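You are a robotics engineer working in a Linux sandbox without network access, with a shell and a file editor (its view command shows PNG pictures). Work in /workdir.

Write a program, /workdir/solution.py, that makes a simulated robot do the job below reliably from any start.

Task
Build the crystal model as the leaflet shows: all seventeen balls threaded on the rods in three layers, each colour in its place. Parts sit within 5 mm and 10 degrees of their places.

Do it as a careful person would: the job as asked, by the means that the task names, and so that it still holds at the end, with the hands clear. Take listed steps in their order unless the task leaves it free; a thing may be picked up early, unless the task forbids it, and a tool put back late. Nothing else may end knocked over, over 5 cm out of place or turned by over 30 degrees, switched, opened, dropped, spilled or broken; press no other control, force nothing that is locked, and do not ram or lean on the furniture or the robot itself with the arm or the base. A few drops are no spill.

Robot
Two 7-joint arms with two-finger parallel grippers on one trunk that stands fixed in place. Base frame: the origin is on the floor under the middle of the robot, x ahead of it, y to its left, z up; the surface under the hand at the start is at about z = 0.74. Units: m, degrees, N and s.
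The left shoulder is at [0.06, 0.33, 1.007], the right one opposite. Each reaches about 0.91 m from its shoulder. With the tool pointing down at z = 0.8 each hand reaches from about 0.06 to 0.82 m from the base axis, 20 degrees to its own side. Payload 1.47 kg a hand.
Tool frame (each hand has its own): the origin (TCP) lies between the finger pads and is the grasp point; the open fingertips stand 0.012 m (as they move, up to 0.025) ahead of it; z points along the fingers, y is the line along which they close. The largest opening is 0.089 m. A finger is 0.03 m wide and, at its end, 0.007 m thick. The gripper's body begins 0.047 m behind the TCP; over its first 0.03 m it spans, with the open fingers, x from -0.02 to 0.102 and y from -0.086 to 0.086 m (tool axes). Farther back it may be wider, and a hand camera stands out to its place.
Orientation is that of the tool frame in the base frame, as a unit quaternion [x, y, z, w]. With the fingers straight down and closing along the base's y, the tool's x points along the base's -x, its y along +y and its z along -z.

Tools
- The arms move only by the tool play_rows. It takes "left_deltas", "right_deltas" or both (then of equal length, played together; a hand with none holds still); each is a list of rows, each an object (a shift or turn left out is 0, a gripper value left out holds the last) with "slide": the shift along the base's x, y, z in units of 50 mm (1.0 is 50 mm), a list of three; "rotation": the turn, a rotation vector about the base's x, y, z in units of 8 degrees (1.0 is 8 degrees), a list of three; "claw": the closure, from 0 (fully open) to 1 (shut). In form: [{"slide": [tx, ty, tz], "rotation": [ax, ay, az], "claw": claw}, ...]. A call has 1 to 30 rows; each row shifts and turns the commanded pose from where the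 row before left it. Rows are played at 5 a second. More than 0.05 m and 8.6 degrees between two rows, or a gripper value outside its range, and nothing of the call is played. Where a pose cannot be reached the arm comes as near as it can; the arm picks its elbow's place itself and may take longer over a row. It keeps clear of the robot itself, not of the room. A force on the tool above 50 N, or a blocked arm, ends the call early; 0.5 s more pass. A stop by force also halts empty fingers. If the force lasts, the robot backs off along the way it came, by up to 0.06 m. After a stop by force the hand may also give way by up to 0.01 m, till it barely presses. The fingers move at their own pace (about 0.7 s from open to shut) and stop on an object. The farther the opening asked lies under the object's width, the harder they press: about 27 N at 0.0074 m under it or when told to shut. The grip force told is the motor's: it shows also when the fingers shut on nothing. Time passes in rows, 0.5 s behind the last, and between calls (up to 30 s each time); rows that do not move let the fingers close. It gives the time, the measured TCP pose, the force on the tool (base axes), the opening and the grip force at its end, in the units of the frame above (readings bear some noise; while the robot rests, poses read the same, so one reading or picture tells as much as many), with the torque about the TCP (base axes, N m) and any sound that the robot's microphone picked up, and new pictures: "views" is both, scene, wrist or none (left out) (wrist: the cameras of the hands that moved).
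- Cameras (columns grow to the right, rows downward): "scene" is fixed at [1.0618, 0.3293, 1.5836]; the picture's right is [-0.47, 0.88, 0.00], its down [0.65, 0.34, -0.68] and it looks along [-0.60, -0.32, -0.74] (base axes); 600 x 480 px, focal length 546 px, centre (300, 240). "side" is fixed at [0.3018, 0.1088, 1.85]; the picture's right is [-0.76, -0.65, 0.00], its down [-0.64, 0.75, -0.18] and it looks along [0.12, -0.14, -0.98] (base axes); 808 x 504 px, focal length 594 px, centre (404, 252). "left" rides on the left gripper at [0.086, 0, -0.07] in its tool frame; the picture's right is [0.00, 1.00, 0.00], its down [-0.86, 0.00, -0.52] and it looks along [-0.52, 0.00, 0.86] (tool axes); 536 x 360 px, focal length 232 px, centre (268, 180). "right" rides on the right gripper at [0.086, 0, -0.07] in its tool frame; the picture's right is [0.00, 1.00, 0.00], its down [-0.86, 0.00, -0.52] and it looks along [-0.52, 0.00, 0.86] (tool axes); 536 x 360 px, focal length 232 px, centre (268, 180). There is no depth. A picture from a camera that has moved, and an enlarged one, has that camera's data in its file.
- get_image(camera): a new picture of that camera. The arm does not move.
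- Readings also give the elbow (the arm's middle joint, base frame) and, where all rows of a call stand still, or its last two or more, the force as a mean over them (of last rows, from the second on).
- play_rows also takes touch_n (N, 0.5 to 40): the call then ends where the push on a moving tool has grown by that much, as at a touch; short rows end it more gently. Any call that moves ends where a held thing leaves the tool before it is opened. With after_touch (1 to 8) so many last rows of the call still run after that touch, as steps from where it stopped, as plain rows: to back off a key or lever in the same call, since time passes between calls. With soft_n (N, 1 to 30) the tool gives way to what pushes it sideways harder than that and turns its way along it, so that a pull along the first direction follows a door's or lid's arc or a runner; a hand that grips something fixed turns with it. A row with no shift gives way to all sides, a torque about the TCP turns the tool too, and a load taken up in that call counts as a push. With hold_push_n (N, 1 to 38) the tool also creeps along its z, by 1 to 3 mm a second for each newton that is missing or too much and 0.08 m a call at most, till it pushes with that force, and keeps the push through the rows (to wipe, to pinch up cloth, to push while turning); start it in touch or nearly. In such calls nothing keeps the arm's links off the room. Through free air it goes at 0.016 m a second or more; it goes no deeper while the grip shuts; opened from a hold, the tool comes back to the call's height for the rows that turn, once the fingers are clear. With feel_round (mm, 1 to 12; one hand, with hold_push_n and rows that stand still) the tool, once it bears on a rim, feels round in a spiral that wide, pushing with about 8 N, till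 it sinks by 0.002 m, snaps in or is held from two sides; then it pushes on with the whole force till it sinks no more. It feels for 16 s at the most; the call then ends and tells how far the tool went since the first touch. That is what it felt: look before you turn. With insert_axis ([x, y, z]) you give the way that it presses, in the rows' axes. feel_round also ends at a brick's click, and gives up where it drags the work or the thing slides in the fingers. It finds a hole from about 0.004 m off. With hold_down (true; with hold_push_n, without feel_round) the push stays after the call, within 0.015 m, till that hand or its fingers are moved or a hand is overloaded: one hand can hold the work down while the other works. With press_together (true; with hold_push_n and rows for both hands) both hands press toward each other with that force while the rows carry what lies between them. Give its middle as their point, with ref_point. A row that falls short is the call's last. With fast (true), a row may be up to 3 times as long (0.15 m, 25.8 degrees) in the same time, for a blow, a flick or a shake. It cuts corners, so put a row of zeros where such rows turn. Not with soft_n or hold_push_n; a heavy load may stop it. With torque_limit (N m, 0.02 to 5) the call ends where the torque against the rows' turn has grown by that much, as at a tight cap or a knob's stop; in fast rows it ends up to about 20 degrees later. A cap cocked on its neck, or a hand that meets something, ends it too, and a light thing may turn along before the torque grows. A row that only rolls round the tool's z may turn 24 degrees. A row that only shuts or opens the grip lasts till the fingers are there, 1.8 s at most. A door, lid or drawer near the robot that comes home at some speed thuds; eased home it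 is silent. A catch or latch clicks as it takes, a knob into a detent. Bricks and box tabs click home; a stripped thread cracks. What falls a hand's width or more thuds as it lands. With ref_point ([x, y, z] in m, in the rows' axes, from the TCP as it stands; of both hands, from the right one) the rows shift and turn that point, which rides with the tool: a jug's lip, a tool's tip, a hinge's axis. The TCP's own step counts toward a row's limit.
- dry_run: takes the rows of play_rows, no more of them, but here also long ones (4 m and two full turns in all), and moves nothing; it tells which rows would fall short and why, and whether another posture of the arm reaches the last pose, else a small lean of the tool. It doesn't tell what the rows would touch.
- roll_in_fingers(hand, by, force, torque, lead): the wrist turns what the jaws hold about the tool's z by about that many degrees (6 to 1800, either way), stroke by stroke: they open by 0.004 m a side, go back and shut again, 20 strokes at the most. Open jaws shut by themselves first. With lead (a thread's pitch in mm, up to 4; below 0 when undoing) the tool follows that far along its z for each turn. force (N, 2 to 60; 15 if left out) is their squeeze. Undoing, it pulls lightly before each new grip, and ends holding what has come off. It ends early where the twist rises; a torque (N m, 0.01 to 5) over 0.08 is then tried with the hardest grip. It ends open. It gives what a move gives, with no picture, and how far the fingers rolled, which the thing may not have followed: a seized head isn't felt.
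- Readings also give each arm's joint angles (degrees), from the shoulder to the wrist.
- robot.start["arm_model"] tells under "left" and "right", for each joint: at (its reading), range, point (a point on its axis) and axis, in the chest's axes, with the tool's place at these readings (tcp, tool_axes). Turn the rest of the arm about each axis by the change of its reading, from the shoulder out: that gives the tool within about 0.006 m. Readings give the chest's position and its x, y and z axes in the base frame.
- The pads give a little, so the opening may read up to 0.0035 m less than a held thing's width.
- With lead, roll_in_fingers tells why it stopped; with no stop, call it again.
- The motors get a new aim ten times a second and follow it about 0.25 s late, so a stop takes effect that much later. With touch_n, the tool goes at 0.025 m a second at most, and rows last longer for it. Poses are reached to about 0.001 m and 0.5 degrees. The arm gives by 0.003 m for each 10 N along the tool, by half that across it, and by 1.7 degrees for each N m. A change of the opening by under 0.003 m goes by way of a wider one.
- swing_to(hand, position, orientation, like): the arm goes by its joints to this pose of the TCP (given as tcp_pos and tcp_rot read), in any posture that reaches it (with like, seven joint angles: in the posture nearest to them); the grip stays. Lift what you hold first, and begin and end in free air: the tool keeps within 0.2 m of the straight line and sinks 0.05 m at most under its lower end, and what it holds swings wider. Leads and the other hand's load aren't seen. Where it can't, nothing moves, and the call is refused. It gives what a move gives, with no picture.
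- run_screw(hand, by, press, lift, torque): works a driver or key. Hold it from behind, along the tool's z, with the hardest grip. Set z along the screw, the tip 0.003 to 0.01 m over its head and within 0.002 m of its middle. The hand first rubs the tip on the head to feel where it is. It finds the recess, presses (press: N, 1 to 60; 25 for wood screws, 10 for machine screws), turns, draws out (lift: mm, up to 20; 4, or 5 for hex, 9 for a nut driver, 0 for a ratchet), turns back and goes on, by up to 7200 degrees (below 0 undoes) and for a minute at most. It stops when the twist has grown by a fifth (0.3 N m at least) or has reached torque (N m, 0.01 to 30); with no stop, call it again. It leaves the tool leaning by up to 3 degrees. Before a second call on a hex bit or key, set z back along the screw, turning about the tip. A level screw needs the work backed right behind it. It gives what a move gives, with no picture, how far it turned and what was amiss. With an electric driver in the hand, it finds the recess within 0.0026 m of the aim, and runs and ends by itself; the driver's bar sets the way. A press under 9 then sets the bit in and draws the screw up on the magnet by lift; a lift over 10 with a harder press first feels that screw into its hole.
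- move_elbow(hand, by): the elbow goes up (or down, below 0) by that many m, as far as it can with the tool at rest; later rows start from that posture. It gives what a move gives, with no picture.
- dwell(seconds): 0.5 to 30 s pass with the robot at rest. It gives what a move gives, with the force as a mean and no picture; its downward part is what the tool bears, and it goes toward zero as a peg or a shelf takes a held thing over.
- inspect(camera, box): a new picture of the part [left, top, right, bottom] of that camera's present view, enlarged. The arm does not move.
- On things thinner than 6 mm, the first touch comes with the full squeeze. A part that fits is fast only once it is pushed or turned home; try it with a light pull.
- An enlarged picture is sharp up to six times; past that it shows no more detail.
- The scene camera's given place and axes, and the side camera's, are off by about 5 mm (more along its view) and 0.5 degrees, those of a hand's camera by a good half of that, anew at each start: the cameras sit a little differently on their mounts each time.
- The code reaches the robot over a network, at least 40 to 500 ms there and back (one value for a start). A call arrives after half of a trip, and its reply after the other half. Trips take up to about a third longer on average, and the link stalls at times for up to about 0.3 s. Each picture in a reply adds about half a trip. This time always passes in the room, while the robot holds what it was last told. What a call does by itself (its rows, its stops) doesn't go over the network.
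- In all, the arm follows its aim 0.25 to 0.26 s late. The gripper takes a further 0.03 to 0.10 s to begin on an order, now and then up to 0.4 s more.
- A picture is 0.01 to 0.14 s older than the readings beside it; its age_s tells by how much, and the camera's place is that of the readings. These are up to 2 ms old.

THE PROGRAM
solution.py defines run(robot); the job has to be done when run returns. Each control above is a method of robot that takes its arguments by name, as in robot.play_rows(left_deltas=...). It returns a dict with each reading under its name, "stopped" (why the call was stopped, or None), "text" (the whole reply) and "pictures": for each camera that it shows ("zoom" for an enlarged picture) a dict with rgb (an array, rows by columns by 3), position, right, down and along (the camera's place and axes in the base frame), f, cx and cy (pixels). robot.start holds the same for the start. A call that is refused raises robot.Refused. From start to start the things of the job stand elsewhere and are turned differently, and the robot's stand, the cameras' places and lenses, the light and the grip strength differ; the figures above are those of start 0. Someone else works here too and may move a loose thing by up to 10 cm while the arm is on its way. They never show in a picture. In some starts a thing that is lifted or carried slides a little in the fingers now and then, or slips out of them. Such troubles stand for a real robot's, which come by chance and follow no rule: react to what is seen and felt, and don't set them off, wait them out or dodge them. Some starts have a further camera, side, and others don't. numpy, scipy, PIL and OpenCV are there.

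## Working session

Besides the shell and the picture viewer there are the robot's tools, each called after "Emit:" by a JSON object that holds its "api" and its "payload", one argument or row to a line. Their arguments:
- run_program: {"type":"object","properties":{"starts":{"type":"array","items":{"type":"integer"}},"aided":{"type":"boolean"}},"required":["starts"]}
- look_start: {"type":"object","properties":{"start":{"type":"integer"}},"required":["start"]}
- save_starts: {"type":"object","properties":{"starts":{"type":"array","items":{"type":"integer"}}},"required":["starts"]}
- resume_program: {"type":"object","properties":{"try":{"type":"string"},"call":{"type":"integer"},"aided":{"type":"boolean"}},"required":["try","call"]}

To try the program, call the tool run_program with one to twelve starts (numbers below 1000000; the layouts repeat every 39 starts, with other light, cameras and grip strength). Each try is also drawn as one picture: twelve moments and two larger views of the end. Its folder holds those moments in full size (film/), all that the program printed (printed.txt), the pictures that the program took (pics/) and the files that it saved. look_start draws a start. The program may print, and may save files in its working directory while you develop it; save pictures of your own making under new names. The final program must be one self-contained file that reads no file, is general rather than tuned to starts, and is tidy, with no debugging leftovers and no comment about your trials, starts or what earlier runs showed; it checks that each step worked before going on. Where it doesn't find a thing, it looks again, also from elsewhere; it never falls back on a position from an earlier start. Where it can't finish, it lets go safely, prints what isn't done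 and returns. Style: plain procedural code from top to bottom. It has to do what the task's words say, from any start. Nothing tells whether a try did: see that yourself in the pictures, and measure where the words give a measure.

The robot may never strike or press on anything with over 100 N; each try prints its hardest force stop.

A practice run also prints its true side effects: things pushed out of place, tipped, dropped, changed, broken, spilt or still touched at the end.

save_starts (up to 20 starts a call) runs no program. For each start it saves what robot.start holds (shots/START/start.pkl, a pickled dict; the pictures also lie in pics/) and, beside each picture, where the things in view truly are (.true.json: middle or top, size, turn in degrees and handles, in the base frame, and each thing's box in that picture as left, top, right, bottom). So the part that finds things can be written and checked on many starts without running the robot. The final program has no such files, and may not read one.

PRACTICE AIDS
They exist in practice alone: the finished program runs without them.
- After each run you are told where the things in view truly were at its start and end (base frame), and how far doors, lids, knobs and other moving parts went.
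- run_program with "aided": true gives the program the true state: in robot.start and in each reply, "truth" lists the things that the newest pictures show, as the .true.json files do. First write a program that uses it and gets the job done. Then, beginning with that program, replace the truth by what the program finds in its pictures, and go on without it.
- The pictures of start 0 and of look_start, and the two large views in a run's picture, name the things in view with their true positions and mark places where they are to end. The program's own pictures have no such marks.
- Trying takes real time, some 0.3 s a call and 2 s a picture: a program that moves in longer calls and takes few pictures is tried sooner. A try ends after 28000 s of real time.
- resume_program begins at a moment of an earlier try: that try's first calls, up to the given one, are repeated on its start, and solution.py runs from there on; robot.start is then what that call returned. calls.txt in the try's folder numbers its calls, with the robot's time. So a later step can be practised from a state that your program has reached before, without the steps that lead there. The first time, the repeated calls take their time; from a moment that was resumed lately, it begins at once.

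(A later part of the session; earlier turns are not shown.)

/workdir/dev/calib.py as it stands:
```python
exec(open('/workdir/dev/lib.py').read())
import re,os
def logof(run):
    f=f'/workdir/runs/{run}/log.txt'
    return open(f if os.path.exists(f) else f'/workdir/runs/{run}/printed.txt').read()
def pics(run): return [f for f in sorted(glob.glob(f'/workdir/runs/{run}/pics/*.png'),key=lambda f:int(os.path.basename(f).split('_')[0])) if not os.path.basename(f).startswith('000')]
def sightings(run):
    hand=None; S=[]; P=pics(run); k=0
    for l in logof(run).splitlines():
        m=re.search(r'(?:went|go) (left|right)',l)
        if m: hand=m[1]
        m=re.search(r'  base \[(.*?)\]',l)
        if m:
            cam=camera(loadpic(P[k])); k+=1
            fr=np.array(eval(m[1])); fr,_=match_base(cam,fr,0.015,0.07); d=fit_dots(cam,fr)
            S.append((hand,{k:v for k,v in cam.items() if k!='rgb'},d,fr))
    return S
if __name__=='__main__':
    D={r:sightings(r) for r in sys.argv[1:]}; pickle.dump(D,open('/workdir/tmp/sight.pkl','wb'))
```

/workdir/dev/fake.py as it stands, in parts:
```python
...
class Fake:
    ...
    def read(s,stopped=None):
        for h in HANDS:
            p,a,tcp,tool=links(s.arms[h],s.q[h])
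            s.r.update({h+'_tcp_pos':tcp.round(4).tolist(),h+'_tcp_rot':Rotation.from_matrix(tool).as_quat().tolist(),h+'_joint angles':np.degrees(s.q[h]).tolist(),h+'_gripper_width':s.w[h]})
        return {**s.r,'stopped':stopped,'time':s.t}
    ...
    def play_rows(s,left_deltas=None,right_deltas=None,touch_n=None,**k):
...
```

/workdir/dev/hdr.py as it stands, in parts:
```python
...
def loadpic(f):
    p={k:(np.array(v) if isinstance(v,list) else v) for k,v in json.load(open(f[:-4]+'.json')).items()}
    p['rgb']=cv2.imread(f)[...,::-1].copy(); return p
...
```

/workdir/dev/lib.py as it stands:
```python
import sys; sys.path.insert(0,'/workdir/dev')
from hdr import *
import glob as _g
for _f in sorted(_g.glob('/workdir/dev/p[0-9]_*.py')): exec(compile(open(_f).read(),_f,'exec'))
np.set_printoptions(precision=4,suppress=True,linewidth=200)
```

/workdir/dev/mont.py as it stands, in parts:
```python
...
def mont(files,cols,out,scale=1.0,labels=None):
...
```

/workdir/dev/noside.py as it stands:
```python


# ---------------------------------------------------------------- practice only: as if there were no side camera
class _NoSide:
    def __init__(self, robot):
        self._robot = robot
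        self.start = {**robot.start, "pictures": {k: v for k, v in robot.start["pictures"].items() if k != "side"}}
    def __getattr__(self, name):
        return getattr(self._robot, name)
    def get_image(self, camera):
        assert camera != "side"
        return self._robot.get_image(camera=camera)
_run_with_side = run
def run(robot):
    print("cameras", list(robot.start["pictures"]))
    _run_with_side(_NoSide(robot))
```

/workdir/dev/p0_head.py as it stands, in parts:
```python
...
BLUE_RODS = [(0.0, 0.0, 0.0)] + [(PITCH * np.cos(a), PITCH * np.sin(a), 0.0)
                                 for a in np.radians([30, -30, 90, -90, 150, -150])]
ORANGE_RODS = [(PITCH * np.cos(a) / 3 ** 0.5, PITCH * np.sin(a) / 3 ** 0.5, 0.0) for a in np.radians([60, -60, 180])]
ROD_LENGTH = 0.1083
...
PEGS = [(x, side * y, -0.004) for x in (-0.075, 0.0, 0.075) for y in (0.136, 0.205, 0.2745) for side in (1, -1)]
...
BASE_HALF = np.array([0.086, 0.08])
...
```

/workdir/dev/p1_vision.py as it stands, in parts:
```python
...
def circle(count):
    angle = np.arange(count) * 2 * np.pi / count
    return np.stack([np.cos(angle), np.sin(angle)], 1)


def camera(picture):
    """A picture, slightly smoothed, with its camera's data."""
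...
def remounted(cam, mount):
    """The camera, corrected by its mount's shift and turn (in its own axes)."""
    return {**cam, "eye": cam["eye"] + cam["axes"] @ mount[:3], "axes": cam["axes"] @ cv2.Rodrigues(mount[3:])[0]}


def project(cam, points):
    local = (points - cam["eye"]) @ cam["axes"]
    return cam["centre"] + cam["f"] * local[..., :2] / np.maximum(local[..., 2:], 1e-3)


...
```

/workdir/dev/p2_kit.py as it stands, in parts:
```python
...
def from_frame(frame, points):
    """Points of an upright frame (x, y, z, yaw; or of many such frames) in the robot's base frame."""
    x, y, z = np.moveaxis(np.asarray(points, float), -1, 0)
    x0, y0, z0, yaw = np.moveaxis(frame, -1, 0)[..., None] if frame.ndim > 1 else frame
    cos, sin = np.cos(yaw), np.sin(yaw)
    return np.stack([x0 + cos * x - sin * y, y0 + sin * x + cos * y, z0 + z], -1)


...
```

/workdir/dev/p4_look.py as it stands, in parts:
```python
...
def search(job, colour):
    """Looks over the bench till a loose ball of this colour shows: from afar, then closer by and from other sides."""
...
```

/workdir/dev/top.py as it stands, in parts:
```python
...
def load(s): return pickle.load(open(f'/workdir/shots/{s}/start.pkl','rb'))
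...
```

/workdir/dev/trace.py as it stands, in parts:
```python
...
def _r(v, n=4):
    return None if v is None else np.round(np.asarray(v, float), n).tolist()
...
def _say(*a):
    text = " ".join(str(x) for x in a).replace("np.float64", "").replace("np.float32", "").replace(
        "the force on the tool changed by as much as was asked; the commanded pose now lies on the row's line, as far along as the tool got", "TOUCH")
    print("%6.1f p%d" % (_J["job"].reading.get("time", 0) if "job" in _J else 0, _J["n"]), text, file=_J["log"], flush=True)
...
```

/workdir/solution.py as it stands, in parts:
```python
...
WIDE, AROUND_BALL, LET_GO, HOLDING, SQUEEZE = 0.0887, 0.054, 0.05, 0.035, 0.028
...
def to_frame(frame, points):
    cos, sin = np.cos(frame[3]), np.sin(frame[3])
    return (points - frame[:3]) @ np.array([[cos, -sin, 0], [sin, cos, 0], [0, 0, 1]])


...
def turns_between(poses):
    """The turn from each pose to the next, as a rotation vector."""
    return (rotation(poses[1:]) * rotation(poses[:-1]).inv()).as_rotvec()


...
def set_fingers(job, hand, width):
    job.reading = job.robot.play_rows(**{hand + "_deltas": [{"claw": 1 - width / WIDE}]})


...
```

Emit:
{"api": "run_program", "payload": {
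  "starts": [833253,951838]
}}

```text
start 833253: the program ran to its end; ended at 827 s after 516 calls; force stops 0; side effects: none; picture: runs/017_start833253/film.png
truly, at the start (base frame, m): blue ball middle [0.414, -0.282, 0.759], turned 44.0 degrees; blue ball middle [0.694, 0.041, 0.767], turned -56.0 degrees; blue ball middle [0.555, 0.143, 0.767], turned -105.0 degrees; blue ball middle [0.717, 0.209, 0.759], turned -97.0 degrees; blue ball middle [0.337, 0.173, 0.759], turned 94.0 degrees; blue ball middle [0.496, -0.364, 0.759], turned 143.0 degrees; blue ball middle [0.424, 0.096, 0.759], turned 26.0 degrees; orange ball middle [0.412, -0.116, 0.759], turned -2.0 degrees; orange ball middle [0.382, 0.308, 0.76], turned 95.0 degrees; orange ball middle [0.343, 0.325, 0.759], turned 58.0 degrees; blue ball middle [0.679, -0.273, 0.767], turned 146.0 degrees; blue ball middle [0.347, -0.123, 0.759], turned -128.0 degrees; blue ball middle [0.522, -0.268, 0.767], turned 4.0 degrees; blue ball middle [0.571, 0.376, 0.759], turned -83.0 degrees; blue ball middle [0.739, 0.13, 0.76], turned 95.0 degrees; blue ball middle [0.427, -0.051, 0.759], turned 82.0 degrees
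truly, at the end (base frame, m): blue ball middle [0.616, 0.0, 0.846], turned 99.0 degrees; blue ball middle [0.58, 0.02, 0.783], turned -54.0 degrees; blue ball middle [0.616, 0.04, 0.783], turned 4.0 degrees; blue ball middle [0.58, -0.021, 0.783], turned 77.0 degrees; blue ball middle [0.58, 0.02, 0.846], turned 105.0 degrees; blue ball middle [0.58, -0.021, 0.846], turned -107.0 degrees; blue ball middle [0.58, 0.061, 0.783], turned 5.0 degrees; orange ball middle [0.592, 0.041, 0.815], turned 5.0 degrees; orange ball middle [0.592, -0.001, 0.815], turned 31.0 degrees; orange ball middle [0.556, 0.02, 0.815], turned 82.0 degrees; blue ball middle [0.58, 0.061, 0.846], turned 178.0 degrees; blue ball middle [0.544, 0.0, 0.783], turned -27.0 degrees; blue ball middle [0.545, 0.041, 0.783], turned 12.0 degrees; blue ball middle [0.616, 0.041, 0.846], turned 10.0 degrees; blue ball middle [0.545, 0.041, 0.846], turned 148.0 degrees; blue ball middle [0.615, -0.001, 0.783], turned 95.0 degrees
cameras ['scene', 'right', 'left', 'side']
All 17 balls were seen in their places.
{'=== step': 20, 'threaded True': 17, 'threaded False': 1, 'put down': 2, 'look False': 0, 'SEARCH': 0, 'left the tool': 1, 'STOP': 6, 'FAILED': 1, 'seated False': 0, 'DROPPED': 1} t 826.8

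start 951838: the program ran to its end; ended at 791 s after 485 calls; force stops 0; side effects: none; picture: runs/017_start951838/film.png
truly, at the start (base frame, m): blue ball middle [0.792, -0.004, 0.76], turned 104.0 degrees; blue ball middle [0.81, 0.219, 0.76], turned -150.0 degrees; blue ball middle [0.467, -0.013, 0.759], turned -55.0 degrees; blue ball middle [0.422, 0.181, 0.759], turned -79.0 degrees; blue ball middle [0.541, 0.129, 0.767], turned -165.0 degrees; blue ball middle [0.584, -0.245, 0.767], turned 113.0 degrees; blue ball middle [0.703, 0.341, 0.759], turned -33.0 degrees; orange ball middle [0.386, -0.292, 0.759], turned 47.0 degrees; orange ball middle [0.683, 0.187, 0.767], turned 88.0 degrees; orange ball middle [0.444, 0.249, 0.759], turned -83.0 degrees; blue ball middle [0.68, -0.17, 0.767], turned 77.0 degrees; blue ball middle [0.468, -0.11, 0.759], turned 160.0 degrees; blue ball middle [0.721, -0.334, 0.767], turned -61.0 degrees; blue ball middle [0.579, 0.261, 0.767], turned -51.0 degrees; blue ball middle [0.469, 0.076, 0.759], turned 22.0 degrees; blue ball middle [0.63, 0.105, 0.767], turned -90.0 degrees
truly, at the end (base frame, m): blue ball middle [0.594, -0.009, 0.847], turned -176.0 degrees; blue ball middle [0.666, -0.05, 0.846], turned -124.0 degrees; blue ball middle [0.666, -0.05, 0.783], turned -61.0 degrees; blue ball middle [0.594, -0.05, 0.783], turned -74.0 degrees; blue ball middle [0.666, -0.009, 0.846], turned -102.0 degrees; blue ball middle [0.63, 0.011, 0.783], turned 110.0 degrees; blue ball middle [0.63, -0.071, 0.846], turned -29.0 degrees; orange ball middle [0.606, -0.03, 0.815], turned 69.0 degrees; orange ball middle [0.642, -0.009, 0.815], turned 83.0 degrees; orange ball middle [0.642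, -0.05, 0.815], turned -84.0 degrees; blue ball middle [0.666, -0.009, 0.783], turned 101.0 degrees; blue ball middle [0.594, -0.009, 0.783], turned 169.0 degrees; blue ball middle [0.63, -0.03, 0.846], turned -62.0 degrees; blue ball middle [0.63, 0.011, 0.846], turned -5.0 degrees; blue ball middle [0.63, -0.071, 0.783], turned 59.0 degrees; blue ball middle [0.63, -0.03, 0.783], turned -109.0 degrees
cameras ['scene', 'right', 'left', 'side']
All 17 balls were seen in their places.
{'=== step': 18, 'threaded True': 17, 'threaded False': 0, 'put down': 1, 'look False': 0, 'SEARCH': 0, 'left the tool': 0, 'STOP': 4, 'FAILED': 0, 'seated False': 0, 'DROPPED': 0} t 791.1
```

```bash
cd /workdir && grep -h VIEWS runs/017_*/log.txt | cut -c8-120; grep -h -B8 -A3 DROPPED runs/017_start833253/log.txt | cut -c1-210
```

```text
p22 VIEWS 0 True [(True, 0.43, ''), (True, 0.65, ''), (True, 0.78, '')]
p30 VIEWS 1 True [(True, 0.75, ''), (True, 0.76, ''), (True, 0.64, '')]
p38 VIEWS 2 True [(True, 0.8, ''), (True, 0.77, ''), (True, 0.76, '')]
p46 VIEWS 3 True [(True, 0.46, ''), (True, 0.76, ''), (True, 0.61, '')]
p60 VIEWS 4 True [(True, 0.75, ''), (True, 0.67, ''), (True, 0.77, '')]
p68 VIEWS 5 True [(True, 0.55, ''), (True, 0.72, ''), (True, 0.55, '')]
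p76 VIEWS 6 True [(True, 0.58, ''), (True, 0.73, ''), (True, 0.73, '')]
p84 VIEWS 7 True [(True, 0.64, ''), (True, 0.72, ''), (True, 0.72, '')]
p97 VIEWS 8 True [(True, 0.62, ''), (True, 0.75, ''), (True, 0.69, '')]
p105 VIEWS 9 True [(True, 0.44, ''), (True, 0.74, ''), (True, 0.62, '')]
p113 VIEWS 10 True [(True, 0.78, ''), (True, 0.73, ''), (True, 0.85, '')]
p122 VIEWS 11 True [(True, 0.82, ''), (True, 0.87, ''), (True, 0.87, '')]
p130 VIEWS 12 True [(True, 0.83, ''), (True, 0.81, ''), (True, 0.92, '')]
p138 VIEWS 13 True [(True, 0.8, ''), (True, 0.77, ''), (True, 0.83, '')]
p146 VIEWS 14 True [(True, 0.73, ''), (True, 0.79, ''), (True, 0.89, '')]
p159 VIEWS 15 True [(True, 0.76, ''), (True, 0.71, ''), (True, 0.81, '')]
p168 VIEWS 16 True [(True, 0.76, ''), (True, 0.7, ''), (True, 0.91, '')]
p22 VIEWS 0 True [(True, 0.66, ''), (True, 0.81, ''), (True, 0.65, '')]
p32 VIEWS 1 True [(True, 0.81, ''), (True, 0.8, ''), (True, 0.77, '')]
p40 VIEWS 2 True [(True, 0.82, ''), (True, 0.63, ''), (True, 0.82, '')]
p48 VIEWS 3 True [(True, 0.84, ''), (True, 0.73, ''), (True, 0.67, '')]
p57 VIEWS 4 True [(True, 0.46, ''), (True, 0.6, ''), (True, 0.81, '')]
p65 VIEWS 5 True [(True, 0.6, ''), (True, 0.77, ''), (True, 0.6, '')]
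p73 VIEWS 6 True [(True, 0.8, ''), (True, 0.7, ''), (True, 0.8, '')]
p81 VIEWS 7 True [(True, 0.76, ''), (True, 0.79, ''), (True, 0.55, '')]
p89 VIEWS 8 True [(True, 0.75, ''), (True, 0.91, ''), (True, 0.9, '')]
p97 VIEWS 9 True [(True, 0.44, ''), (True, 0.73, ''), (True, 0.71, '')]
p105 VIEWS 10 True [(True, 0.81, ''), (True, 0.84, ''), (True, 0.74, '')]
p116 VIEWS 11 True [(True, 0.85, ''), (True, 0.92, ''), (True, 0.86, '')]
p126 VIEWS 12 True [(True, 0.86, ''), (True, 0.89, ''), (True, 0.89, '')]
p134 VIEWS 13 True [(True, 0.81, ''), (True, 0.83, ''), (True, 0.87, '')]
p143 VIEWS 14 True [(True, 0.87, ''), (True, 0.9, ''), (True, 0.9, '')]
p154 VIEWS 15 True [(True, 0.78, ''), (True, 0.75, ''), (True, 0.83, '')]
p162 VIEWS 16 True [(True, 0.73, ''), (True, 0.86, ''), (True, 0.79, '')]
 213.1 p46 === step 4 blue [0.0, -0.041] known 12
 213.1 p46 choose ('blue', [0.7184, 0.2107, 0.7596], [0.0, 0.0, 1.0], (0.66)) left 0.79
 213.1 p46   plan left ([0.7174, 0.2107, 0.8253, -0.0, -12.0, 180.0], (0.79)) best 0.79
 218.1 p46   went left  at [0.7164, 0.2111, 0.8255] q [38.0, 45.0, -34.0, 88.0, 30.0, 44.0, -6.0]
 218.1 p48   look True ('blue', [0.7177, 0.2097, 0.7596], [-0.0, 0.01, 1.0], (0.86))
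 218.1 p48   plan left ([0.7167, 0.2097, 0.8253, -0.0, -12.0, 180.0], (0.14)) best 0.14
 223.1 p48     fingers 0.028 at [0.7168, 0.2091, 0.7757] F [-0.2, -0.4, -0.2]
 225.5 p48   in hand None was [-2.3, 0.0, 15.5] w 0.0276
 225.5 p48 DROPPED left [0.7164, 0.209, 0.825, 0.0, -12.0, 179.0]
 226.4 p48     STOP left stopped in row 1 (left hand): the held thing left the tool; the commanded pose is now the measured one at [0.7159, 0.209, 0.8253, 0.0, -12.0, 179.0] aim [0.7164, 0.209, 0.875, 0.0, -12.
 232.0 p49   noted 11 known {'blue': 9, 'orange': 2, 'white': 2}
 232.0 p50   noted 3 known {'blue': 9, 'orange': 2, 'white': 2}
```

```bash
cd /workdir && cat > tmp/depth.py <<'EOF'
import glob,re,os,numpy as np
from collections import Counter
allg,slipg,drop=Counter(),Counter(),Counter()
for d in sorted(glob.glob('/workdir/runs/01[1-9]_*')):
    f=d+'/log.txt'
    if not os.path.exists(f): continue
    L=open(f).read().splitlines()
    slip=any('DROPPED' in l for l in L)
    cur=None; want=False
    for l in L:
        if 'fingers 0.028' in l: want=True
        m=re.search(r'in hand .* was (\[.*?\])',l)
        if m and want:
            cur=round(23.5-eval(m[1])[2]); want=False; allg[cur]+=1
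            if slip: slipg[cur]+=1
        if 'DROPPED' in l: drop[cur]+=1
print('all grips',allg,'\ngrips in starts with a drop',slipg,'\ndrops',drop)
EOF
python3 tmp/depth.py; grep -h -B9 -A3 DROPPED runs/016_start40963/log.txt runs/016_start951838/log.txt | grep -v "plan\|choose\|noted" | cut -c1-200
```

```text
all grips Counter({14: 457, 11: 323, 8: 258}) 
grips in starts with a drop Counter({14: 85, 11: 57, 8: 49}) 
drops Counter({14: 7, 8: 5, 11: 4})
 144.2 p34 seated True
 144.2 p34 === step 4 blue [0.0, -0.041] known 13
 147.0 p34   went right  at [0.388, -0.0501, 0.8198] q [66.0, 7.0, -26.0, 136.0, 5.0, 37.0, 47.0]
 147.0 p36   look True ('blue', [0.3896, -0.0501, 0.7599], [-0.0, -0.0, 1.0], (0.79))
 151.7 p36     fingers 0.028 at [0.3892, -0.0503, 0.7691] F [-0.3, 0.3, 0.4]
 153.9 p36   in hand None was [-0.0, 0.0, 9.5] w 0.028
 153.9 p36 DROPPED right [0.3893, -0.0493, 0.8196, 0.0, -0.0, 170.0]
 154.9 p36     STOP right stopped in row 2 (right hand): the held thing left the tool; the commanded pose is now the measured one at [0.3903, -0.0491, 0.826, 0.0, -0.0, 170.0] aim [0.3893, -0.0493, 0.
--
  62.5 p14   went right  at [0.632, 0.105, 0.8275] q [48.0, 52.0, -14.0, 66.0, 6.0, 52.0, 29.0]
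  62.5 p16   look True ('blue', [0.6314, 0.1057, 0.7677], [-0.0, 0.0, 1.0], (0.91))
  68.7 p16     fingers 0.028 at [0.6316, 0.1051, 0.78] F [-0.8, 0.4, 0.3]
  71.4 p17   in hand ('blue', [-4.1, -0.0, 12.3], [0.21, -0.02, -0.98]) was [-2.3, 0.0, 12.5] w 0.0391
  74.4 p17     STOP right stopped in row 9 (right hand): the held thing left the tool; the commanded pose is now the measured one at [0.6288, -0.0029, 0.9354, 1.0, -13.0, 180.0] aim [0.6319, -0.03, 0.
  74.4 p17   went right FAILED at [0.6288, -0.0029, 0.9354] q [47.0, 31.0, -20.0, 85.0, 5.0, 54.0, 28.0]
  74.4 p17 threaded False [0.0, 0.0, 0.0] [0.4, 0.1, -0.4]
  74.4 p17 DROPPED right [0.6288, -0.0029, 0.9354, 1.0, -13.0, 180.0]
--
  95.6 p23 seated False
  95.6 p23 === step 0 blue [0.0, 0.0] known 17
  98.3 p23   went right  at [0.6819, -0.1691, 0.8336] q [33.0, 45.0, -26.0, 79.0, 20.0, 61.0, 39.0]
  98.3 p25   look True ('blue', [0.6816, -0.1701, 0.7677], [0.02, -0.01, 1.0], (0.9))
 105.5 p25     fingers 0.028 at [0.6822, -0.17, 0.7837] F [-0.4, -0.1, -0.2]
 108.2 p25   in hand None was [-0.0, 0.0, 15.5] w 0.0277
 108.2 p25 DROPPED right [0.6802, -0.1702, 0.8336, 0.0, 0.0, 144.0]
 109.2 p25     STOP right stopped in row 2 (right hand): the held thing left the tool; the commanded pose is now the measured one at [0.6801, -0.1704, 0.8353, 0.0, 0.0, 144.0] aim [0.6802, -0.1702, 0.
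--
 452.2 p95   went left  at [0.5803, 0.2619, 0.833] q [42.0, 21.0, -33.0, 120.0, 1.0, 37.0, 63.0]
 452.2 p97   look True ('blue', [0.5787, 0.261, 0.7677], [0.0, 0.01, 1.0], (0.89))
 457.6 p97     fingers 0.028 at [0.5782, 0.261, 0.7796] F [0.2, -0.1, -0.5]
 460.1 p98   in hand ('blue', [-2.2, -0.2, 12.0], [0.21, 0.03, -0.98]) was [-2.3, 0.0, 12.5] w 0.0391
 463.2 p98     STOP left stopped in row 9 (left hand): the held thing left the tool; the commanded pose is now the measured one at [0.6223, 0.1033, 0.8836, 4.0, -10.0, 205.0] aim [0.6652, -0.0501, 0.9
 463.2 p98   went left FAILED at [0.6223, 0.1033, 0.8836] q [43.0, 27.0, -23.0, 99.0, 4.0, 48.0, 46.0]
 463.2 p98 threaded False [0.4, 0.2, 0.0] [-0.1, 0.0, 0.4]
 463.2 p98 DROPPED left [0.6223, 0.1033, 0.8836, 4.0, -10.0, 205.0]
```

```bash
cd /workdir && cat > dev/letgo.py <<'EOF'


# ---------------------------------------------------------------- practice only: lets go of some balls on their way
_G = {"rng": None, "armed": False, "done": set()}
_thread, _play = thread, play
def thread(job, hand, rod, held):
    if _G["rng"] is None:
        _G["rng"] = np.random.default_rng(int(abs(job.kit[0]) * 1e7))
    k = len(job.built)
    _G["armed"] = k not in _G["done"] and (k == 16 or _G["rng"].random() < 0.3)
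    _G["done"].add(k)
    try:
        return _thread(job, hand, rod, held)
    finally:
        _G["armed"] = False
def play(job, hand, poses, width=None, rest=0, **options):
    if not (_G["armed"] and len(poses) > 8):
        return _play(job, hand, poses, width, rest, **options)
    _G["armed"] = False
    far = np.flatnonzero(np.linalg.norm(poses[:, :2] - job.kit[:2], axis=1) > 0.055)
    k = int(_G["rng"].integers(0, max(min(far.max() if len(far) else 0, len(poses) - 4, 25), 1)))
    rows = [{"slide": (s / 0.05).tolist(), "rotation": (np.degrees(t) / 8).tolist()}
            for s, t in zip(np.diff(poses[:, :3], axis=0), turns_between(poses))][:k + 3]
    rows[k]["claw"] = 1 - LET_GO / WIDE
    job.reading = job.robot.play_rows(**{hand + "_deltas": rows})
    set_fingers(job, hand, SQUEEZE)
    _say("LETGO", len(job.built), _r(to_frame(job.kit, poses[k + 1, :3]), 3))
    return False
EOF
cat dev/p[0-9]_*.py dev/trace.py dev/noside.py dev/letgo.py > solution.py && python3 -c "import ast; ast.parse(open('solution.py').read())" && wc -l solution.py
```

```text
1484 solution.py
```

Emit:
{"api": "run_program", "payload": {
  "starts": [70180,204344,148575,479023,603356]
}}

```text
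start 70180: the program ran to its end; ended at 591 s after 393 calls; force stops 0; side effects: none; picture: runs/018_start70180/film.png
truly, at the start (base frame, m): blue ball middle [0.522, -0.235, 0.767], turned 77.0 degrees; blue ball middle [0.572, 0.444, 0.759], turned -8.0 degrees; blue ball middle [0.728, -0.111, 0.767], turned 119.0 degrees; blue ball middle [0.631, 0.312, 0.767], turned -126.0 degrees; blue ball middle [0.467, 0.437, 0.759], turned 63.0 degrees; blue ball middle [0.788, -0.041, 0.76], turned -57.0 degrees; blue ball middle [0.536, 0.327, 0.767], turned -137.0 degrees; orange ball middle [0.749, 0.122, 0.767], turned 18.0 degrees; orange ball middle [0.727, 0.303, 0.767], turned 121.0 degrees; orange ball middle [0.777, 0.384, 0.759], turned -33.0 degrees; blue ball middle [0.445, -0.114, 0.759], turned 50.0 degrees; blue ball middle [0.662, -0.134, 0.767], turned 162.0 degrees; blue ball middle [0.744, 0.031, 0.767], turned 7.0 degrees; blue ball middle [0.425, 0.241, 0.759], turned -112.0 degrees; blue ball middle [0.568, 0.224, 0.767], turned 92.0 degrees; blue ball middle [0.662, 0.457, 0.759], turned -152.0 degrees
truly, at the end (base frame, m): blue ball middle [0.63, 0.029, 0.846], turned -165.0 degrees; blue ball middle [0.63, 0.07, 0.846], turned 1.0 degrees; blue ball middle [0.594, 0.091, 0.783], turned 48.0 degrees; blue ball middle [0.63, 0.07, 0.783], turned -131.0 degrees; blue ball middle [0.63, 0.111, 0.846], turned -2.0 degrees; blue ball middle [0.666, 0.05, 0.846], turned 168.0 degrees; blue ball middle [0.63, 0.029, 0.783], turned -122.0 degrees; orange ball middle [0.642, 0.091, 0.815], turned -2.0 degrees; orange ball middle [0.642, 0.05, 0.815], turned 140.0 degrees; orange ball middle [0.606, 0.07, 0.815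], turned -65.0 degrees; blue ball middle [0.594, 0.091, 0.846], turned 68.0 degrees; blue ball middle [0.63, 0.111, 0.783], turned 156.0 degrees; blue ball middle [0.666, 0.05, 0.783], turned 7.0 degrees; blue ball middle [0.595, 0.049, 0.783], turned -137.0 degrees; blue ball middle [0.666, 0.091, 0.783], turned 171.0 degrees; blue ball middle [0.666, 0.091, 0.846], turned -101.0 degrees
cameras ['scene', 'right', 'left', 'side']
All 17 balls were seen in their places.
{'=== step': 21, 'threaded True': 17, 'threaded False': 4, 'put down': 2, 'look False': 0, 'SEARCH': 0, 'left the tool': 0, 'STOP': 3, 'FAILED': 4, 'seated False': 2, 'DROPPED': 2} t 591.4

start 204344: the program ran to its end; ended at 851 s after 532 calls; force stops 0; side effects: none; picture: runs/018_start204344/film.png
truly, at the start (base frame, m): blue ball middle [0.744, -0.058, 0.76], turned 112.0 degrees; blue ball middle [0.425, 0.033, 0.759], turned 44.0 degrees; blue ball middle [0.583, -0.428, 0.759], turned -130.0 degrees; blue ball middle [0.334, 0.105, 0.759], turned 115.0 degrees; blue ball middle [0.747, 0.01, 0.759], turned 93.0 degrees; blue ball middle [0.515, -0.385, 0.759], turned -88.0 degrees; blue ball middle [0.696, -0.134, 0.767], turned -85.0 degrees; orange ball middle [0.538, -0.272, 0.767], turned -118.0 degrees; orange ball middle [0.734, 0.408, 0.76], turned 138.0 degrees; orange ball middle [0.693, 0.18, 0.767], turned 28.0 degrees; blue ball middle [0.406, -0.324, 0.759], turned 178.0 degrees; blue ball middle [0.417, -0.036, 0.759], turned 9.0 degrees; blue ball middle [0.65, -0.263, 0.767], turned 35.0 degrees; blue ball middle [0.588, 0.2, 0.767], turned 133.0 degrees; blue ball middle [0.4, -0.188, 0.759], turned 117.0 degrees; blue ball middle [0.389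, 0.23, 0.759], turned 75.0 degrees
truly, at the end (base frame, m): blue ball middle [0.58, -0.071, 0.846], turned 161.0 degrees; blue ball middle [0.616, -0.009, 0.783], turned 28.0 degrees; blue ball middle [0.545, -0.051, 0.783], turned -21.0 degrees; blue ball middle [0.616, -0.009, 0.846], turned 103.0 degrees; blue ball middle [0.58, 0.011, 0.846], turned 135.0 degrees; blue ball middle [0.544, -0.009, 0.846], turned -12.0 degrees; blue ball middle [0.58, -0.03, 0.783], turned -61.0 degrees; orange ball middle [0.592, -0.009, 0.815], turned -178.0 degrees; orange ball middle [0.556, -0.03, 0.815], turned 80.0 degrees; orange ball middle [0.592, -0.05, 0.815], turned 60.0 degrees; blue ball middle [0.545, -0.009, 0.783], turned 104.0 degrees; blue ball middle [0.615, -0.05, 0.783], turned 14.0 degrees; blue ball middle [0.58, 0.011, 0.783], turned 58.0 degrees; blue ball middle [0.58, -0.03, 0.846], turned 126.0 degrees; blue ball middle [0.58, -0.071, 0.783], turned -124.0 degrees; blue ball middle [0.616, -0.05, 0.846], turned 82.0 degrees
cameras ['scene', 'right', 'left', 'side']
All 17 balls were seen in their places.
{'=== step': 29, 'threaded True': 17, 'threaded False': 8, 'put down': 4, 'look False': 2, 'SEARCH': 1, 'left the tool': 0, 'STOP': 4, 'FAILED': 8, 'seated False': 1, 'DROPPED': 6} t 851.4

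start 148575: the program ran to its end; ended at 744 s after 464 calls; force stops 0; side effects: none; picture: runs/018_start148575/film.png
truly, at the start (base frame, m): blue ball middle [0.689, -0.117, 0.767], turned 97.0 degrees; blue ball middle [0.485, 0.237, 0.759], turned 49.0 degrees; blue ball middle [0.467, 0.02, 0.759], turned 134.0 degrees; blue ball middle [0.581, 0.344, 0.767], turned -152.0 degrees; blue ball middle [0.818, 0.405, 0.759], turned 28.0 degrees; blue ball middle [0.746, -0.055, 0.767], turned -74.0 degrees; blue ball middle [0.728, 0.271, 0.767], turned 5.0 degrees; orange ball middle [0.427, 0.156, 0.759], turned -113.0 degrees; orange ball middle [0.793, 0.141, 0.759], turned -68.0 degrees; orange ball middle [0.661, 0.454, 0.759], turned -164.0 degrees; blue ball middle [0.518, -0.21, 0.767], turned -114.0 degrees; blue ball middle [0.56, -0.106, 0.767], turned 95.0 degrees; blue ball middle [0.435, -0.161, 0.759], turned 88.0 degrees; blue ball middle [0.704, 0.366, 0.768], turned 9.0 degrees; blue ball middle [0.661, 0.29, 0.767], turned 43.0 degrees; blue ball middle [0.414, 0.37, 0.759], turned -115.0 degrees
truly, at the end (base frame, m): blue ball middle [0.665, 0.091, 0.783], turned 98.0 degrees; blue ball middle [0.63, 0.029, 0.783], turned 106.0 degrees; blue ball middle [0.63, 0.111, 0.783], turned 128.0 degrees; blue ball middle [0.594, 0.091, 0.783], turned 151.0 degrees; blue ball middle [0.666, 0.09, 0.846], turned 32.0 degrees; blue ball middle [0.63, 0.029, 0.846], turned -45.0 degrees; blue ball middle [0.63, 0.07, 0.783], turned -2.0 degrees; orange ball middle [0.642, 0.09, 0.815], turned -125.0 degrees; orange ball middle [0.642, 0.049, 0.815], turned -70.0 degrees; orange ball middle [0.606, 0.07, 0.815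], turned -165.0 degrees; blue ball middle [0.63, 0.111, 0.846], turned -124.0 degrees; blue ball middle [0.697, 0.026, 0.783], turned 111.0 degrees; blue ball middle [0.666, 0.05, 0.846], turned 169.0 degrees; blue ball middle [0.594, 0.049, 0.783], turned -56.0 degrees; blue ball middle [0.666, 0.05, 0.783], turned 53.0 degrees; blue ball middle [0.63, 0.07, 0.846], turned -119.0 degrees
cameras ['scene', 'right', 'left', 'side']
Not done: 2 of the 17 balls are not in place (the next blue ball could not be threaded).
{'=== step': 35, 'threaded True': 15, 'threaded False': 3, 'put down': 1, 'look False': 0, 'SEARCH': 2, 'left the tool': 0, 'STOP': 1, 'FAILED': 17, 'seated False': 0, 'DROPPED': 3} t 744.0

start 479023: the program ran to its end; ended at 1472 s after 1032 calls; force stops 0; side effects: none; picture: runs/018_start479023/film.png
truly, at the start (base frame, m): blue ball middle [0.71, -0.224, 0.767], turned 86.0 degrees; blue ball middle [0.601, 0.32, 0.759], turned -45.0 degrees; blue ball middle [0.829, -0.34, 0.759], turned 162.0 degrees; blue ball middle [0.523, -0.075, 0.759], turned -84.0 degrees; blue ball middle [0.734, 0.198, 0.767], turned -42.0 degrees; blue ball middle [0.743, -0.377, 0.767], turned -26.0 degrees; blue ball middle [0.716, 0.038, 0.767], turned -13.0 degrees; orange ball middle [0.528, -0.226, 0.759], turned 167.0 degrees; orange ball middle [0.702, 0.313, 0.759], turned 134.0 degrees; orange ball middle [0.661, 0.135, 0.768], turned -158.0 degrees; blue ball middle [0.646, -0.37, 0.767], turned -79.0 degrees; blue ball middle [0.492, -0.447, 0.759], turned -112.0 degrees; blue ball middle [0.621, -0.23, 0.767], turned 8.0 degrees; blue ball middle [0.85, 0.249, 0.759], turned -109.0 degrees; blue ball middle [0.493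, 0.133, 0.759], turned -58.0 degrees; blue ball middle [0.474, 0.204, 0.759], turned -13.0 degrees
truly, at the end (base frame, m): blue ball middle [0.712, -0.06, 0.783], turned 88.0 degrees; blue ball middle [0.676, -0.04, 0.783], turned -52.0 degrees; blue ball middle [0.714, -0.101, 0.846], turned 174.0 degrees; blue ball middle [0.678, -0.122, 0.783], turned -62.0 degrees; blue ball middle [0.677, -0.082, 0.846], turned -26.0 degrees; blue ball middle [0.677, -0.081, 0.783], turned -23.0 degrees; orange ball middle [0.653, -0.082, 0.815], turned -96.0 degrees; orange ball middle [0.69, -0.101, 0.815], turned 130.0 degrees; orange ball middle [0.688, -0.06, 0.815], turned -137.0 degrees; blue ball middle [0.641, -0.061, 0.846], turned -2.0 degrees; blue ball middle [0.713, -0.06, 0.846], turned -5.0 degrees; blue ball middle [0.714, -0.101, 0.783], turned 19.0 degrees; blue ball middle [0.678, -0.122, 0.846], turned -138.0 degrees; blue ball middle [0.642, -0.103, 0.783], turned -37.0 degrees; blue ball middle [0.676, -0.04, 0.846], turned 12.0 degrees; white ball middle [0.108, -0.153, 0.066], turned 69.0 degrees
cameras ['scene', 'right', 'left', 'side']
Not done: 1 of the 17 balls are not in place (no loose white ball is to be seen).
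{'=== step': 28, 'threaded True': 16, 'threaded False': 9, 'put down': 6, 'look False': 0, 'SEARCH': 1, 'left the tool': 0, 'STOP': 98, 'FAILED': 4, 'seated False': 2, 'DROPPED': 4} t 1472.0

start 603356: the program ran to its end; ended at 701 s after 496 calls; force stops 0; side effects: none; picture: runs/018_start603356/film.png
truly, at the start (base frame, m): blue ball middle [0.631, 0.202, 0.767], turned -91.0 degrees; blue ball middle [0.348, 0.041, 0.759], turned -54.0 degrees; blue ball middle [0.739, -0.05, 0.759], turned -91.0 degrees; blue ball middle [0.693, 0.06, 0.767], turned -79.0 degrees; blue ball middle [0.417, 0.138, 0.759], turned -121.0 degrees; blue ball middle [0.634, -0.105, 0.767], turned -53.0 degrees; blue ball middle [0.413, 0.041, 0.759], turned 97.0 degrees; orange ball middle [0.473, -0.269, 0.767], turned 6.0 degrees; orange ball middle [0.567, 0.242, 0.767], turned -64.0 degrees; orange ball middle [0.76, 0.303, 0.759], turned 13.0 degrees; blue ball middle [0.647, -0.443, 0.759], turned 0.0 degrees; blue ball middle [0.327, -0.127, 0.759], turned 66.0 degrees; blue ball middle [0.439, -0.337, 0.759], turned 48.0 degrees; blue ball middle [0.657, 0.437, 0.759], turned -125.0 degrees; blue ball middle [0.467, 0.408, 0.759], turned 166.0 degrees; blue ball middle [0.316, 0.253, 0.759], turned 164.0 degrees
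truly, at the end (base frame, m): blue ball middle [0.615, 0.0, 0.783], turned -106.0 degrees; blue ball middle [0.58, -0.021, 0.783], turned -81.0 degrees; blue ball middle [0.58, -0.021, 0.846], turned -172.0 degrees; blue ball middle [0.545, 0.041, 0.846], turned -123.0 degrees; blue ball middle [0.58, 0.061, 0.783], turned 174.0 degrees; blue ball middle [0.58, 0.02, 0.783], turned 12.0 degrees; blue ball middle [0.616, 0.04, 0.783], turned 105.0 degrees; orange ball middle [0.592, 0.041, 0.815], turned 33.0 degrees; orange ball middle [0.591, 0.0, 0.815], turned -37.0 degrees; orange ball middle [0.556, 0.02, 0.815], turned -35.0 degrees; blue ball middle [0.58, 0.061, 0.846], turned 55.0 degrees; blue ball middle [0.545, -0.001, 0.783], turned 159.0 degrees; blue ball middle [0.544, 0.041, 0.783], turned 50.0 degrees; blue ball middle [0.616, 0.0, 0.846], turned -125.0 degrees; blue ball middle [0.616, 0.041, 0.846], turned -125.0 degrees; blue ball middle [0.58, 0.021, 0.846], turned 160.0 degrees
cameras ['scene', 'right', 'left', 'side']
All 17 balls were seen in their places.
{'=== step': 28, 'threaded True': 17, 'threaded False': 10, 'put down': 5, 'look False': 1, 'SEARCH': 0, 'left the tool': 0, 'STOP': 5, 'FAILED': 10, 'seated False': 1, 'DROPPED': 5} t 701.0
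```

```bash
cd /workdir && grep -n "LETGO" runs/018_*/log.txt | sed 's/runs\///; s/\/log.txt//' | cut -c1-90; echo; grep -E "=== step|STOP|threaded|put down|DROPPED|LETGO|kit " runs/018_start479023/log.txt | sed -e 's/stopped in row//; s/(left hand)://; s/(right hand)://; s/the commanded pose is now the measured one//' | awk '/STOP/{n++; if(n>2) next; print; next} {if(n>2) print "      ... " n " stops"; n=0; print}' | cut -c1-170 | sed -n '11,75p'
```

```text
018_start148575:89: 109.7 p22 LETGO 1 [0.086, -0.071, 0.127]
018_start148575:133: 187.0 p37 LETGO 3 [-0.037, -0.074, 0.154]
018_start148575:163: 238.4 p47 LETGO 4 [-0.069, 0.059, 0.154]
018_start204344:75:  80.1 p17 LETGO 0 [0.116, -0.106, 0.084]
018_start204344:162: 230.7 p45 LETGO 3 [0.03, -0.076, 0.159]
018_start204344:224: 330.1 p65 LETGO 5 [-0.054, -0.021, 0.163]
018_start204344:280: 428.4 p84 LETGO 6 [-0.064, -0.335, 0.066]
018_start204344:478: 762.5 p157 LETGO 15 [-0.083, -0.422, 0.09]
018_start204344:508: 813.0 p167 LETGO 16 [0.016, -0.153, 0.076]
018_start479023:114: 148.1 p32 LETGO 3 [-0.082, 0.022, 0.153]
018_start479023:502:1100.1 p184 LETGO 10 [-0.008, -0.064, 0.171]
018_start479023:557:1198.6 p204 LETGO 11 [-0.096, -0.206, 0.101]
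018_start479023:659:1379.1 p240 LETGO 16 [-0.114, -0.157, 0.098]
018_start603356:70:  68.0 p17 LETGO 0 [0.058, 0.02, 0.168]
018_start603356:210: 283.9 p66 LETGO 8 [-0.001, 0.091, 0.155]
018_start603356:285: 402.5 p93 LETGO 12 [0.071, 0.357, 0.071]
018_start603356:318: 451.2 p103 LETGO 13 [0.053, -0.355, 0.079]
018_start603356:450: 643.1 p140 LETGO 16 [0.043, -0.205, 0.084]
018_start70180:172: 236.3 p53 LETGO 7 [0.076, 0.039, 0.16]
018_start70180:360: 542.0 p117 LETGO 16 [-0.017, -0.057, 0.163]

  57.2 p11   kit 7 [0.6801, -0.0802, 0.764, 0.0005] {'left': [0.0, -3.4, 0.2, -0.3, -1.9, -2.1, 0.3, 0.0, 0.2], 'right': [-2.6, 0.4, -0.6, 1.4, -1.8, -3.9, -0.3, -0.0, -0
  61.4 p12   kit 6 [0.6801, -0.0802, 0.7638, 0.0004] {'left': [0.0, -3.3, 0.2, -0.2, -1.9, -2.1, 0.3, 0.0, 0.2], 'right': [-2.4, 0.1, -0.4, 0.9, -2.1, -3.6, -0.3, -0.0, -
  65.9 p14 === step 0 blue [0.0, 0.0] known 17
  91.1 p18 threaded True [0.2, -0.0, 0.1] [-0.1, 0.0, -0.2]
  91.1 p19 === step 1 blue [0.036, 0.02] known 16
 111.8 p23 threaded True [0.3, -0.1, 0.1] [0.0, 0.1, -0.2]
 111.8 p24 === step 2 blue [0.036, -0.02] known 15
 132.6 p28 threaded True [0.3, -0.2, 0.1] [0.0, 0.2, -0.2]
 132.6 p29 === step 3 blue [0.0, 0.041] known 14
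 148.1 p32 LETGO 3 [-0.082, 0.022, 0.153]
 148.1 p32 threaded False [0.3, -0.2, 0.1] [0.0, 0.2, -0.2]
 148.1 p32 DROPPED right [0.6418, -0.0479, 0.9297, -2.0, -12.0, 169.0]
 169.4 p38 === step 3 blue [0.0, 0.041] known 14
 190.5 p44     STOP right  6  TOUCH at [0.6801, -0.037, 0.9038, -15.0, -20.0, 145.0] aim [0.6796, -0.038, 0.8931, -15.0, -19.0, 145.0] F [-0.3, 0.4, 1.1] w 0.0387
 196.6 p45     STOP right  5  TOUCH at [0.6797, -0.0378, 0.9036, -15.0, -19.0, 145.0] aim [0.6796, -0.038, 0.8931, -15.0, -19.0, 145.0] F [0.2, -0.4, 0.9] w 0.0387
      ... 14 stops
 280.2 p57 threaded False [0.3, -0.2, 0.1] [0.0, 0.2, -0.2]
 280.2 p57 put down
 289.2 p57     STOP right  11  TOUCH at [0.4586, -0.0783, 0.7719, -18.0, -22.0, 142.0] aim [0.459, -0.079, 0.7686, -17.0, -21.0, 142.0] F [-1.0, 0.1, -0.3] w 0.0387
 291.7 p57 === step 3 blue [0.0, 0.041] known 14
 311.8 p61     STOP right  5  TOUCH at [0.6805, -0.0387, 0.9049, -5.0, -11.0, 155.0] aim [0.68, -0.0388, 0.8933, -5.0, -11.0, 155.0] F [0.2, 0.4, 0.3] w 0.0387
 317.1 p62     STOP right  6  TOUCH at [0.6798, -0.0387, 0.9048, -5.0, -13.0, 155.0] aim [0.6797, -0.0387, 0.8932, -5.0, -13.0, 155.0] F [-0.2, 0.3, -0.6] w 0.0387
      ... 14 stops
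 407.8 p74 threaded False [0.3, -0.2, 0.1] [0.0, 0.2, -0.2]
 407.8 p74 put down
 416.6 p74     STOP right  10  TOUCH at [0.4584, -0.0781, 0.7726, -12.0, -19.0, 142.0] aim [0.4581, -0.0791, 0.7691, -12.0, -18.0, 142.0] F [0.6, -0.1, 0.8] w 0.0387
 419.1 p74 === step 3 blue [0.0, 0.041] known 14
 438.1 p78     STOP right  6  TOUCH at [0.6804, -0.0379, 0.904, -5.0, -11.0, 155.0] aim [0.6797, -0.0386, 0.8931, -5.0, -11.0, 155.0] F [0.1, -0.5, 0.2] w 0.0386
 444.3 p79     STOP right  6  TOUCH at [0.6802, -0.0392, 0.9038, -5.0, -11.0, 155.0] aim [0.6797, -0.0386, 0.8931, -5.0, -11.0, 155.0] F [-0.3, -0.4, -0.7] w 0.0386
      ... 14 stops
 521.1 p91 threaded False [0.3, -0.2, 0.1] [0.0, 0.2, -0.2]
 521.1 p91 put down
 530.1 p91     STOP right  11  TOUCH at [0.4585, -0.0798, 0.7719, -7.0, -16.0, 152.0] aim [0.4586, -0.0795, 0.7683, -7.0, -16.0, 152.0] F [-0.9, -0.4, -0.1] w 0.0386
 532.6 p91 === step 3 blue [0.0, 0.041] known 14
 550.9 p95     STOP right  6  TOUCH at [0.6803, -0.0387, 0.9043, -5.0, -11.0, 155.0] aim [0.6796, -0.0387, 0.8934, -4.0, -11.0, 155.0] F [0.7, -0.2, 0.4] w 0.0385
 558.1 p96     STOP right  6  TOUCH at [0.6794, -0.0382, 0.904, -5.0, -13.0, 155.0] aim [0.6793, -0.0386, 0.8931, -5.0, -13.0, 155.0] F [-0.1, -0.1, 0.2] w 0.0385
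      ... 14 stops
 638.3 p108 threaded False [0.3, -0.2, 0.1] [0.0, 0.2, -0.2]
 638.3 p108 put down
 647.3 p108     STOP right  11  TOUCH at [0.4575, -0.0775, 0.7713, -18.0, -22.0, 132.0] aim [0.457, -0.0779, 0.7678, -18.0, -22.0, 132.0] F [-0.4, -0.5, 1.2] w 0.0385
 649.8 p108 === step 3 blue [0.0, 0.041] known 14
 677.5 p112     STOP left  7  TOUCH at [0.6812, -0.0393, 0.9039, -6.0, -11.0, 149.0] aim [0.6809, -0.0398, 0.8946, -5.0, -11.0, 149.0] F [0.2, 1.0, -0.2] w 0.0396
 685.0 p113     STOP left  7  TOUCH at [0.6816, -0.0398, 0.9036, -6.0, -12.0, 149.0] aim [0.6808, -0.0397, 0.8945, -6.0, -12.0, 149.0] F [0.6, 0.4, 0.5] w 0.0396
      ... 13 stops
 773.3 p125 threaded True [-0.6, 0.9, -0.3] [-0.8, -0.5, 0.2]
 773.3 p126 === step 4 blue [0.0, -0.041] known 13
 796.0 p130 threaded True [-0.6, 0.9, -0.3] [-0.8, -0.5, 0.2]
 796.0 p131 === step 5 blue [-0.036, 0.02] known 12
 816.5 p135     STOP left  7  TOUCH at [0.6419, -0.0626, 0.9014, -11.0, -6.0, 116.0] aim [0.6432, -0.0615, 0.8944, -11.0, -6.0, 116.0] F [-2.1, -1.7, -1.1] w 0.0393
 822.3 p136     STOP left  8  TOUCH at [0.6426, -0.0626, 0.9019, -12.0, -6.0, 116.0] aim [0.6433, -0.0613, 0.8945, -11.0, -6.0, 116.0] F [-0.7, -0.9, -0.2] w 0.0393
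      ... 3 stops
 836.2 p138 threaded True [-0.6, 1.6, -0.3] [-1.3, -0.7, 0.2]
 836.2 p139 === step 6 blue [-0.036, -0.02] known 11
 861.1 p143 threaded True [-0.4, 1.6, -0.2] [-1.3, -1.0, 0.2]
 861.1 p144 === step 7 orange [0.012, 0.02] known 10
 883.2 p148 threaded True [-0.4, 1.6, -0.2] [-1.4, -0.9, 0.2]
 883.2 p149 === step 8 orange [0.012, -0.02] known 9
 908.9 p153 threaded True [-0.5, 1.5, -0.2] [-1.3, -0.8, 0.2]
 908.9 p154 === step 9 orange [-0.024, 0.0] known 8
 933.1 p158     STOP right  6  TOUCH at [0.6565, -0.0802, 0.906, 1.0, -1.0, 203.0] aim [0.6566, -0.08, 0.898, 1.0, -0.0, 203.0] F [0.0, 0.6, 0.0] w 0.0394
 940.4 p159     STOP right  6  TOUCH at [0.6563, -0.0794, 0.906, 2.0, -2.0, 203.0] aim [0.6561, -0.0802, 0.8982, 2.0, -2.0, 203.0] F [0.6, 0.4, 0.2] w 0.0394
      ... 6 stops
1001.5 p168 threaded False [0.3, -0.2, 0.1] [0.0, 0.2, -0.2]
1001.5 p168 put down
1010.9 p168     STOP right  11  TOUCH at [0.5107, -0.1853, 0.7725, 23.0, -3.0, 258.0] aim [0.5093, -0.1856, 0.7686, 23.0, -3.0, 258.0] F [-0.9, 0.1, 0.1] w 0.0394
```

```bash
cd /workdir && sed -n '103,128p' runs/018_start479023/log.txt | cut -c1-190; cat > tmp/mv.py <<'EOF'
exec(open('/workdir/dev/calib.py').read().split("if __name__")[0])
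run='018_start479023'
rec=pickle.load(open(f'/workdir/runs/{run}/rec.pkl','rb')); P=pics(run)
S=[r for r in rec if r[0]=='seat']
ims=[];lab=[]
def draw(f,mount,kit):
    cam=remounted(camera(loadpic(f)),mount); im=cv2.imread(f)
    x,y=BASE_HALF
    for pts,col in ((PEGS,(0,0,255)),([(a,b,ROD_LENGTH) for a,b,_ in BLUE_RODS+ORANGE_RODS],(0,255,0))):
        for p in project(cam,from_frame(kit,pts)): cv2.circle(im,tuple(np.rint(p).astype(int).tolist()),2,col,-1)
    cv2.polylines(im,[np.rint(project(cam,from_frame(kit,[(x,y,0),(x,-y,0),(-x,-y,0),(-x,y,0)]))).astype(np.int32)],True,(0,255,255),1)
    return im
_,n,hand,k,kit,mount=S[2]; ims.append(draw(P[n-1],mount,kit)); lab.append(n)
for n in (35,36,37): 
    ims.append(draw(P[n-1],mount,kit)); lab.append(n)
mont(ims,2,'/workdir/tmp/m.png',1.0,lab)
EOF
python3 tmp/mv.py
```

```text
 132.6 p29 seated True
 132.6 p29 === step 3 blue [0.0, 0.041] known 14
 132.6 p29 choose ('blue', [0.5243, -0.0771, 0.7599], [0.0, 0.0, 1.0], (0.87)) right 0.42
 132.6 p29   plan right ([0.524, -0.0771, 0.8226, -0.0, -12.0, 179.0], (0.42)) best 0.42
 135.6 p29   went right  at [0.5244, -0.0769, 0.8214] q [68.0, 22.0, -39.0, 124.0, 14.0, 29.0, 23.0]
 135.6 p31   look True ('blue', [0.5227, -0.076, 0.7599], [-0.0, 0.0, 1.0], (0.93))
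 135.6 p31   plan right ([0.5223, -0.076, 0.8226, -0.0, -12.0, 179.0], (-0.04)) best -0.04
 141.5 p31     fingers 0.028 at [0.5222, -0.0764, 0.7728] F [0.1, -0.1, -1.1]
 144.0 p32   in hand ('blue', [-2.4, 0.2, 13.0], [0.22, -0.02, -0.98]) was [-2.3, 0.0, 12.5] w 0.0392
 144.0 p32   plan right ([0.6797, -0.039, 0.9167, -2.0, -13.0, 165.0], (0.08)) best 0.08
 146.9 p32     fingers 0.028 at [0.6419, -0.0479, 0.9295] F [-0.4, -0.5, -0.5]
 148.1 p32 LETGO 3 [-0.082, 0.022, 0.153]
 148.1 p32   went right FAILED at [0.6418, -0.0479, 0.9297] q [58.0, 35.0, -40.0, 87.0, 18.0, 56.0, 28.0]
 148.1 p32 threaded False [0.3, -0.2, 0.1] [0.0, 0.2, -0.2]
 148.1 p32 DROPPED right [0.6418, -0.0479, 0.9297, -2.0, -12.0, 169.0]
 155.2 p33   noted 13 known {'blue': 9, 'orange': 3, 'white': 1}
 155.2 p34   noted 9 known {'blue': 10, 'orange': 3, 'white': 1}
 155.2 p35   plan right ([0.6617, -0.0482, 0.9397, 6.0, -14.0, 205.0], (0.3)) best 0.3
 159.1 p35   went right  at [0.6615, -0.048, 0.9393] q [48.0, 32.0, -29.0, 87.0, 19.0, 51.0, -11.0]
 159.1 p36   plan right ([0.6716, -0.0203, 0.9397, 0.0, 0.0, 295.0], (0.73)) best 0.73
 163.2 p36   went right  at [0.6721, -0.0209, 0.9396] q [32.0, 51.0, -11.0, 47.0, 9.0, 83.0, -92.0]
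 163.2 p37   plan right ([0.6466, 0.0079, 0.8992, -25.0, -17.0, 125.0], (0.87)) best 0.87
 169.4 p37   went right  at [0.6463, 0.0093, 0.8975] q [67.0, 59.0, -53.0, 62.0, 14.0, 71.0, 84.0]
 169.4 p38 seated False
 169.4 p38 === step 3 blue [0.0, 0.041] known 14
 169.4 p38 choose ('blue', [0.6188, -0.0563, 0.7833], [0.0, 0.0, 1.0], (0.44)) right 0.89
```

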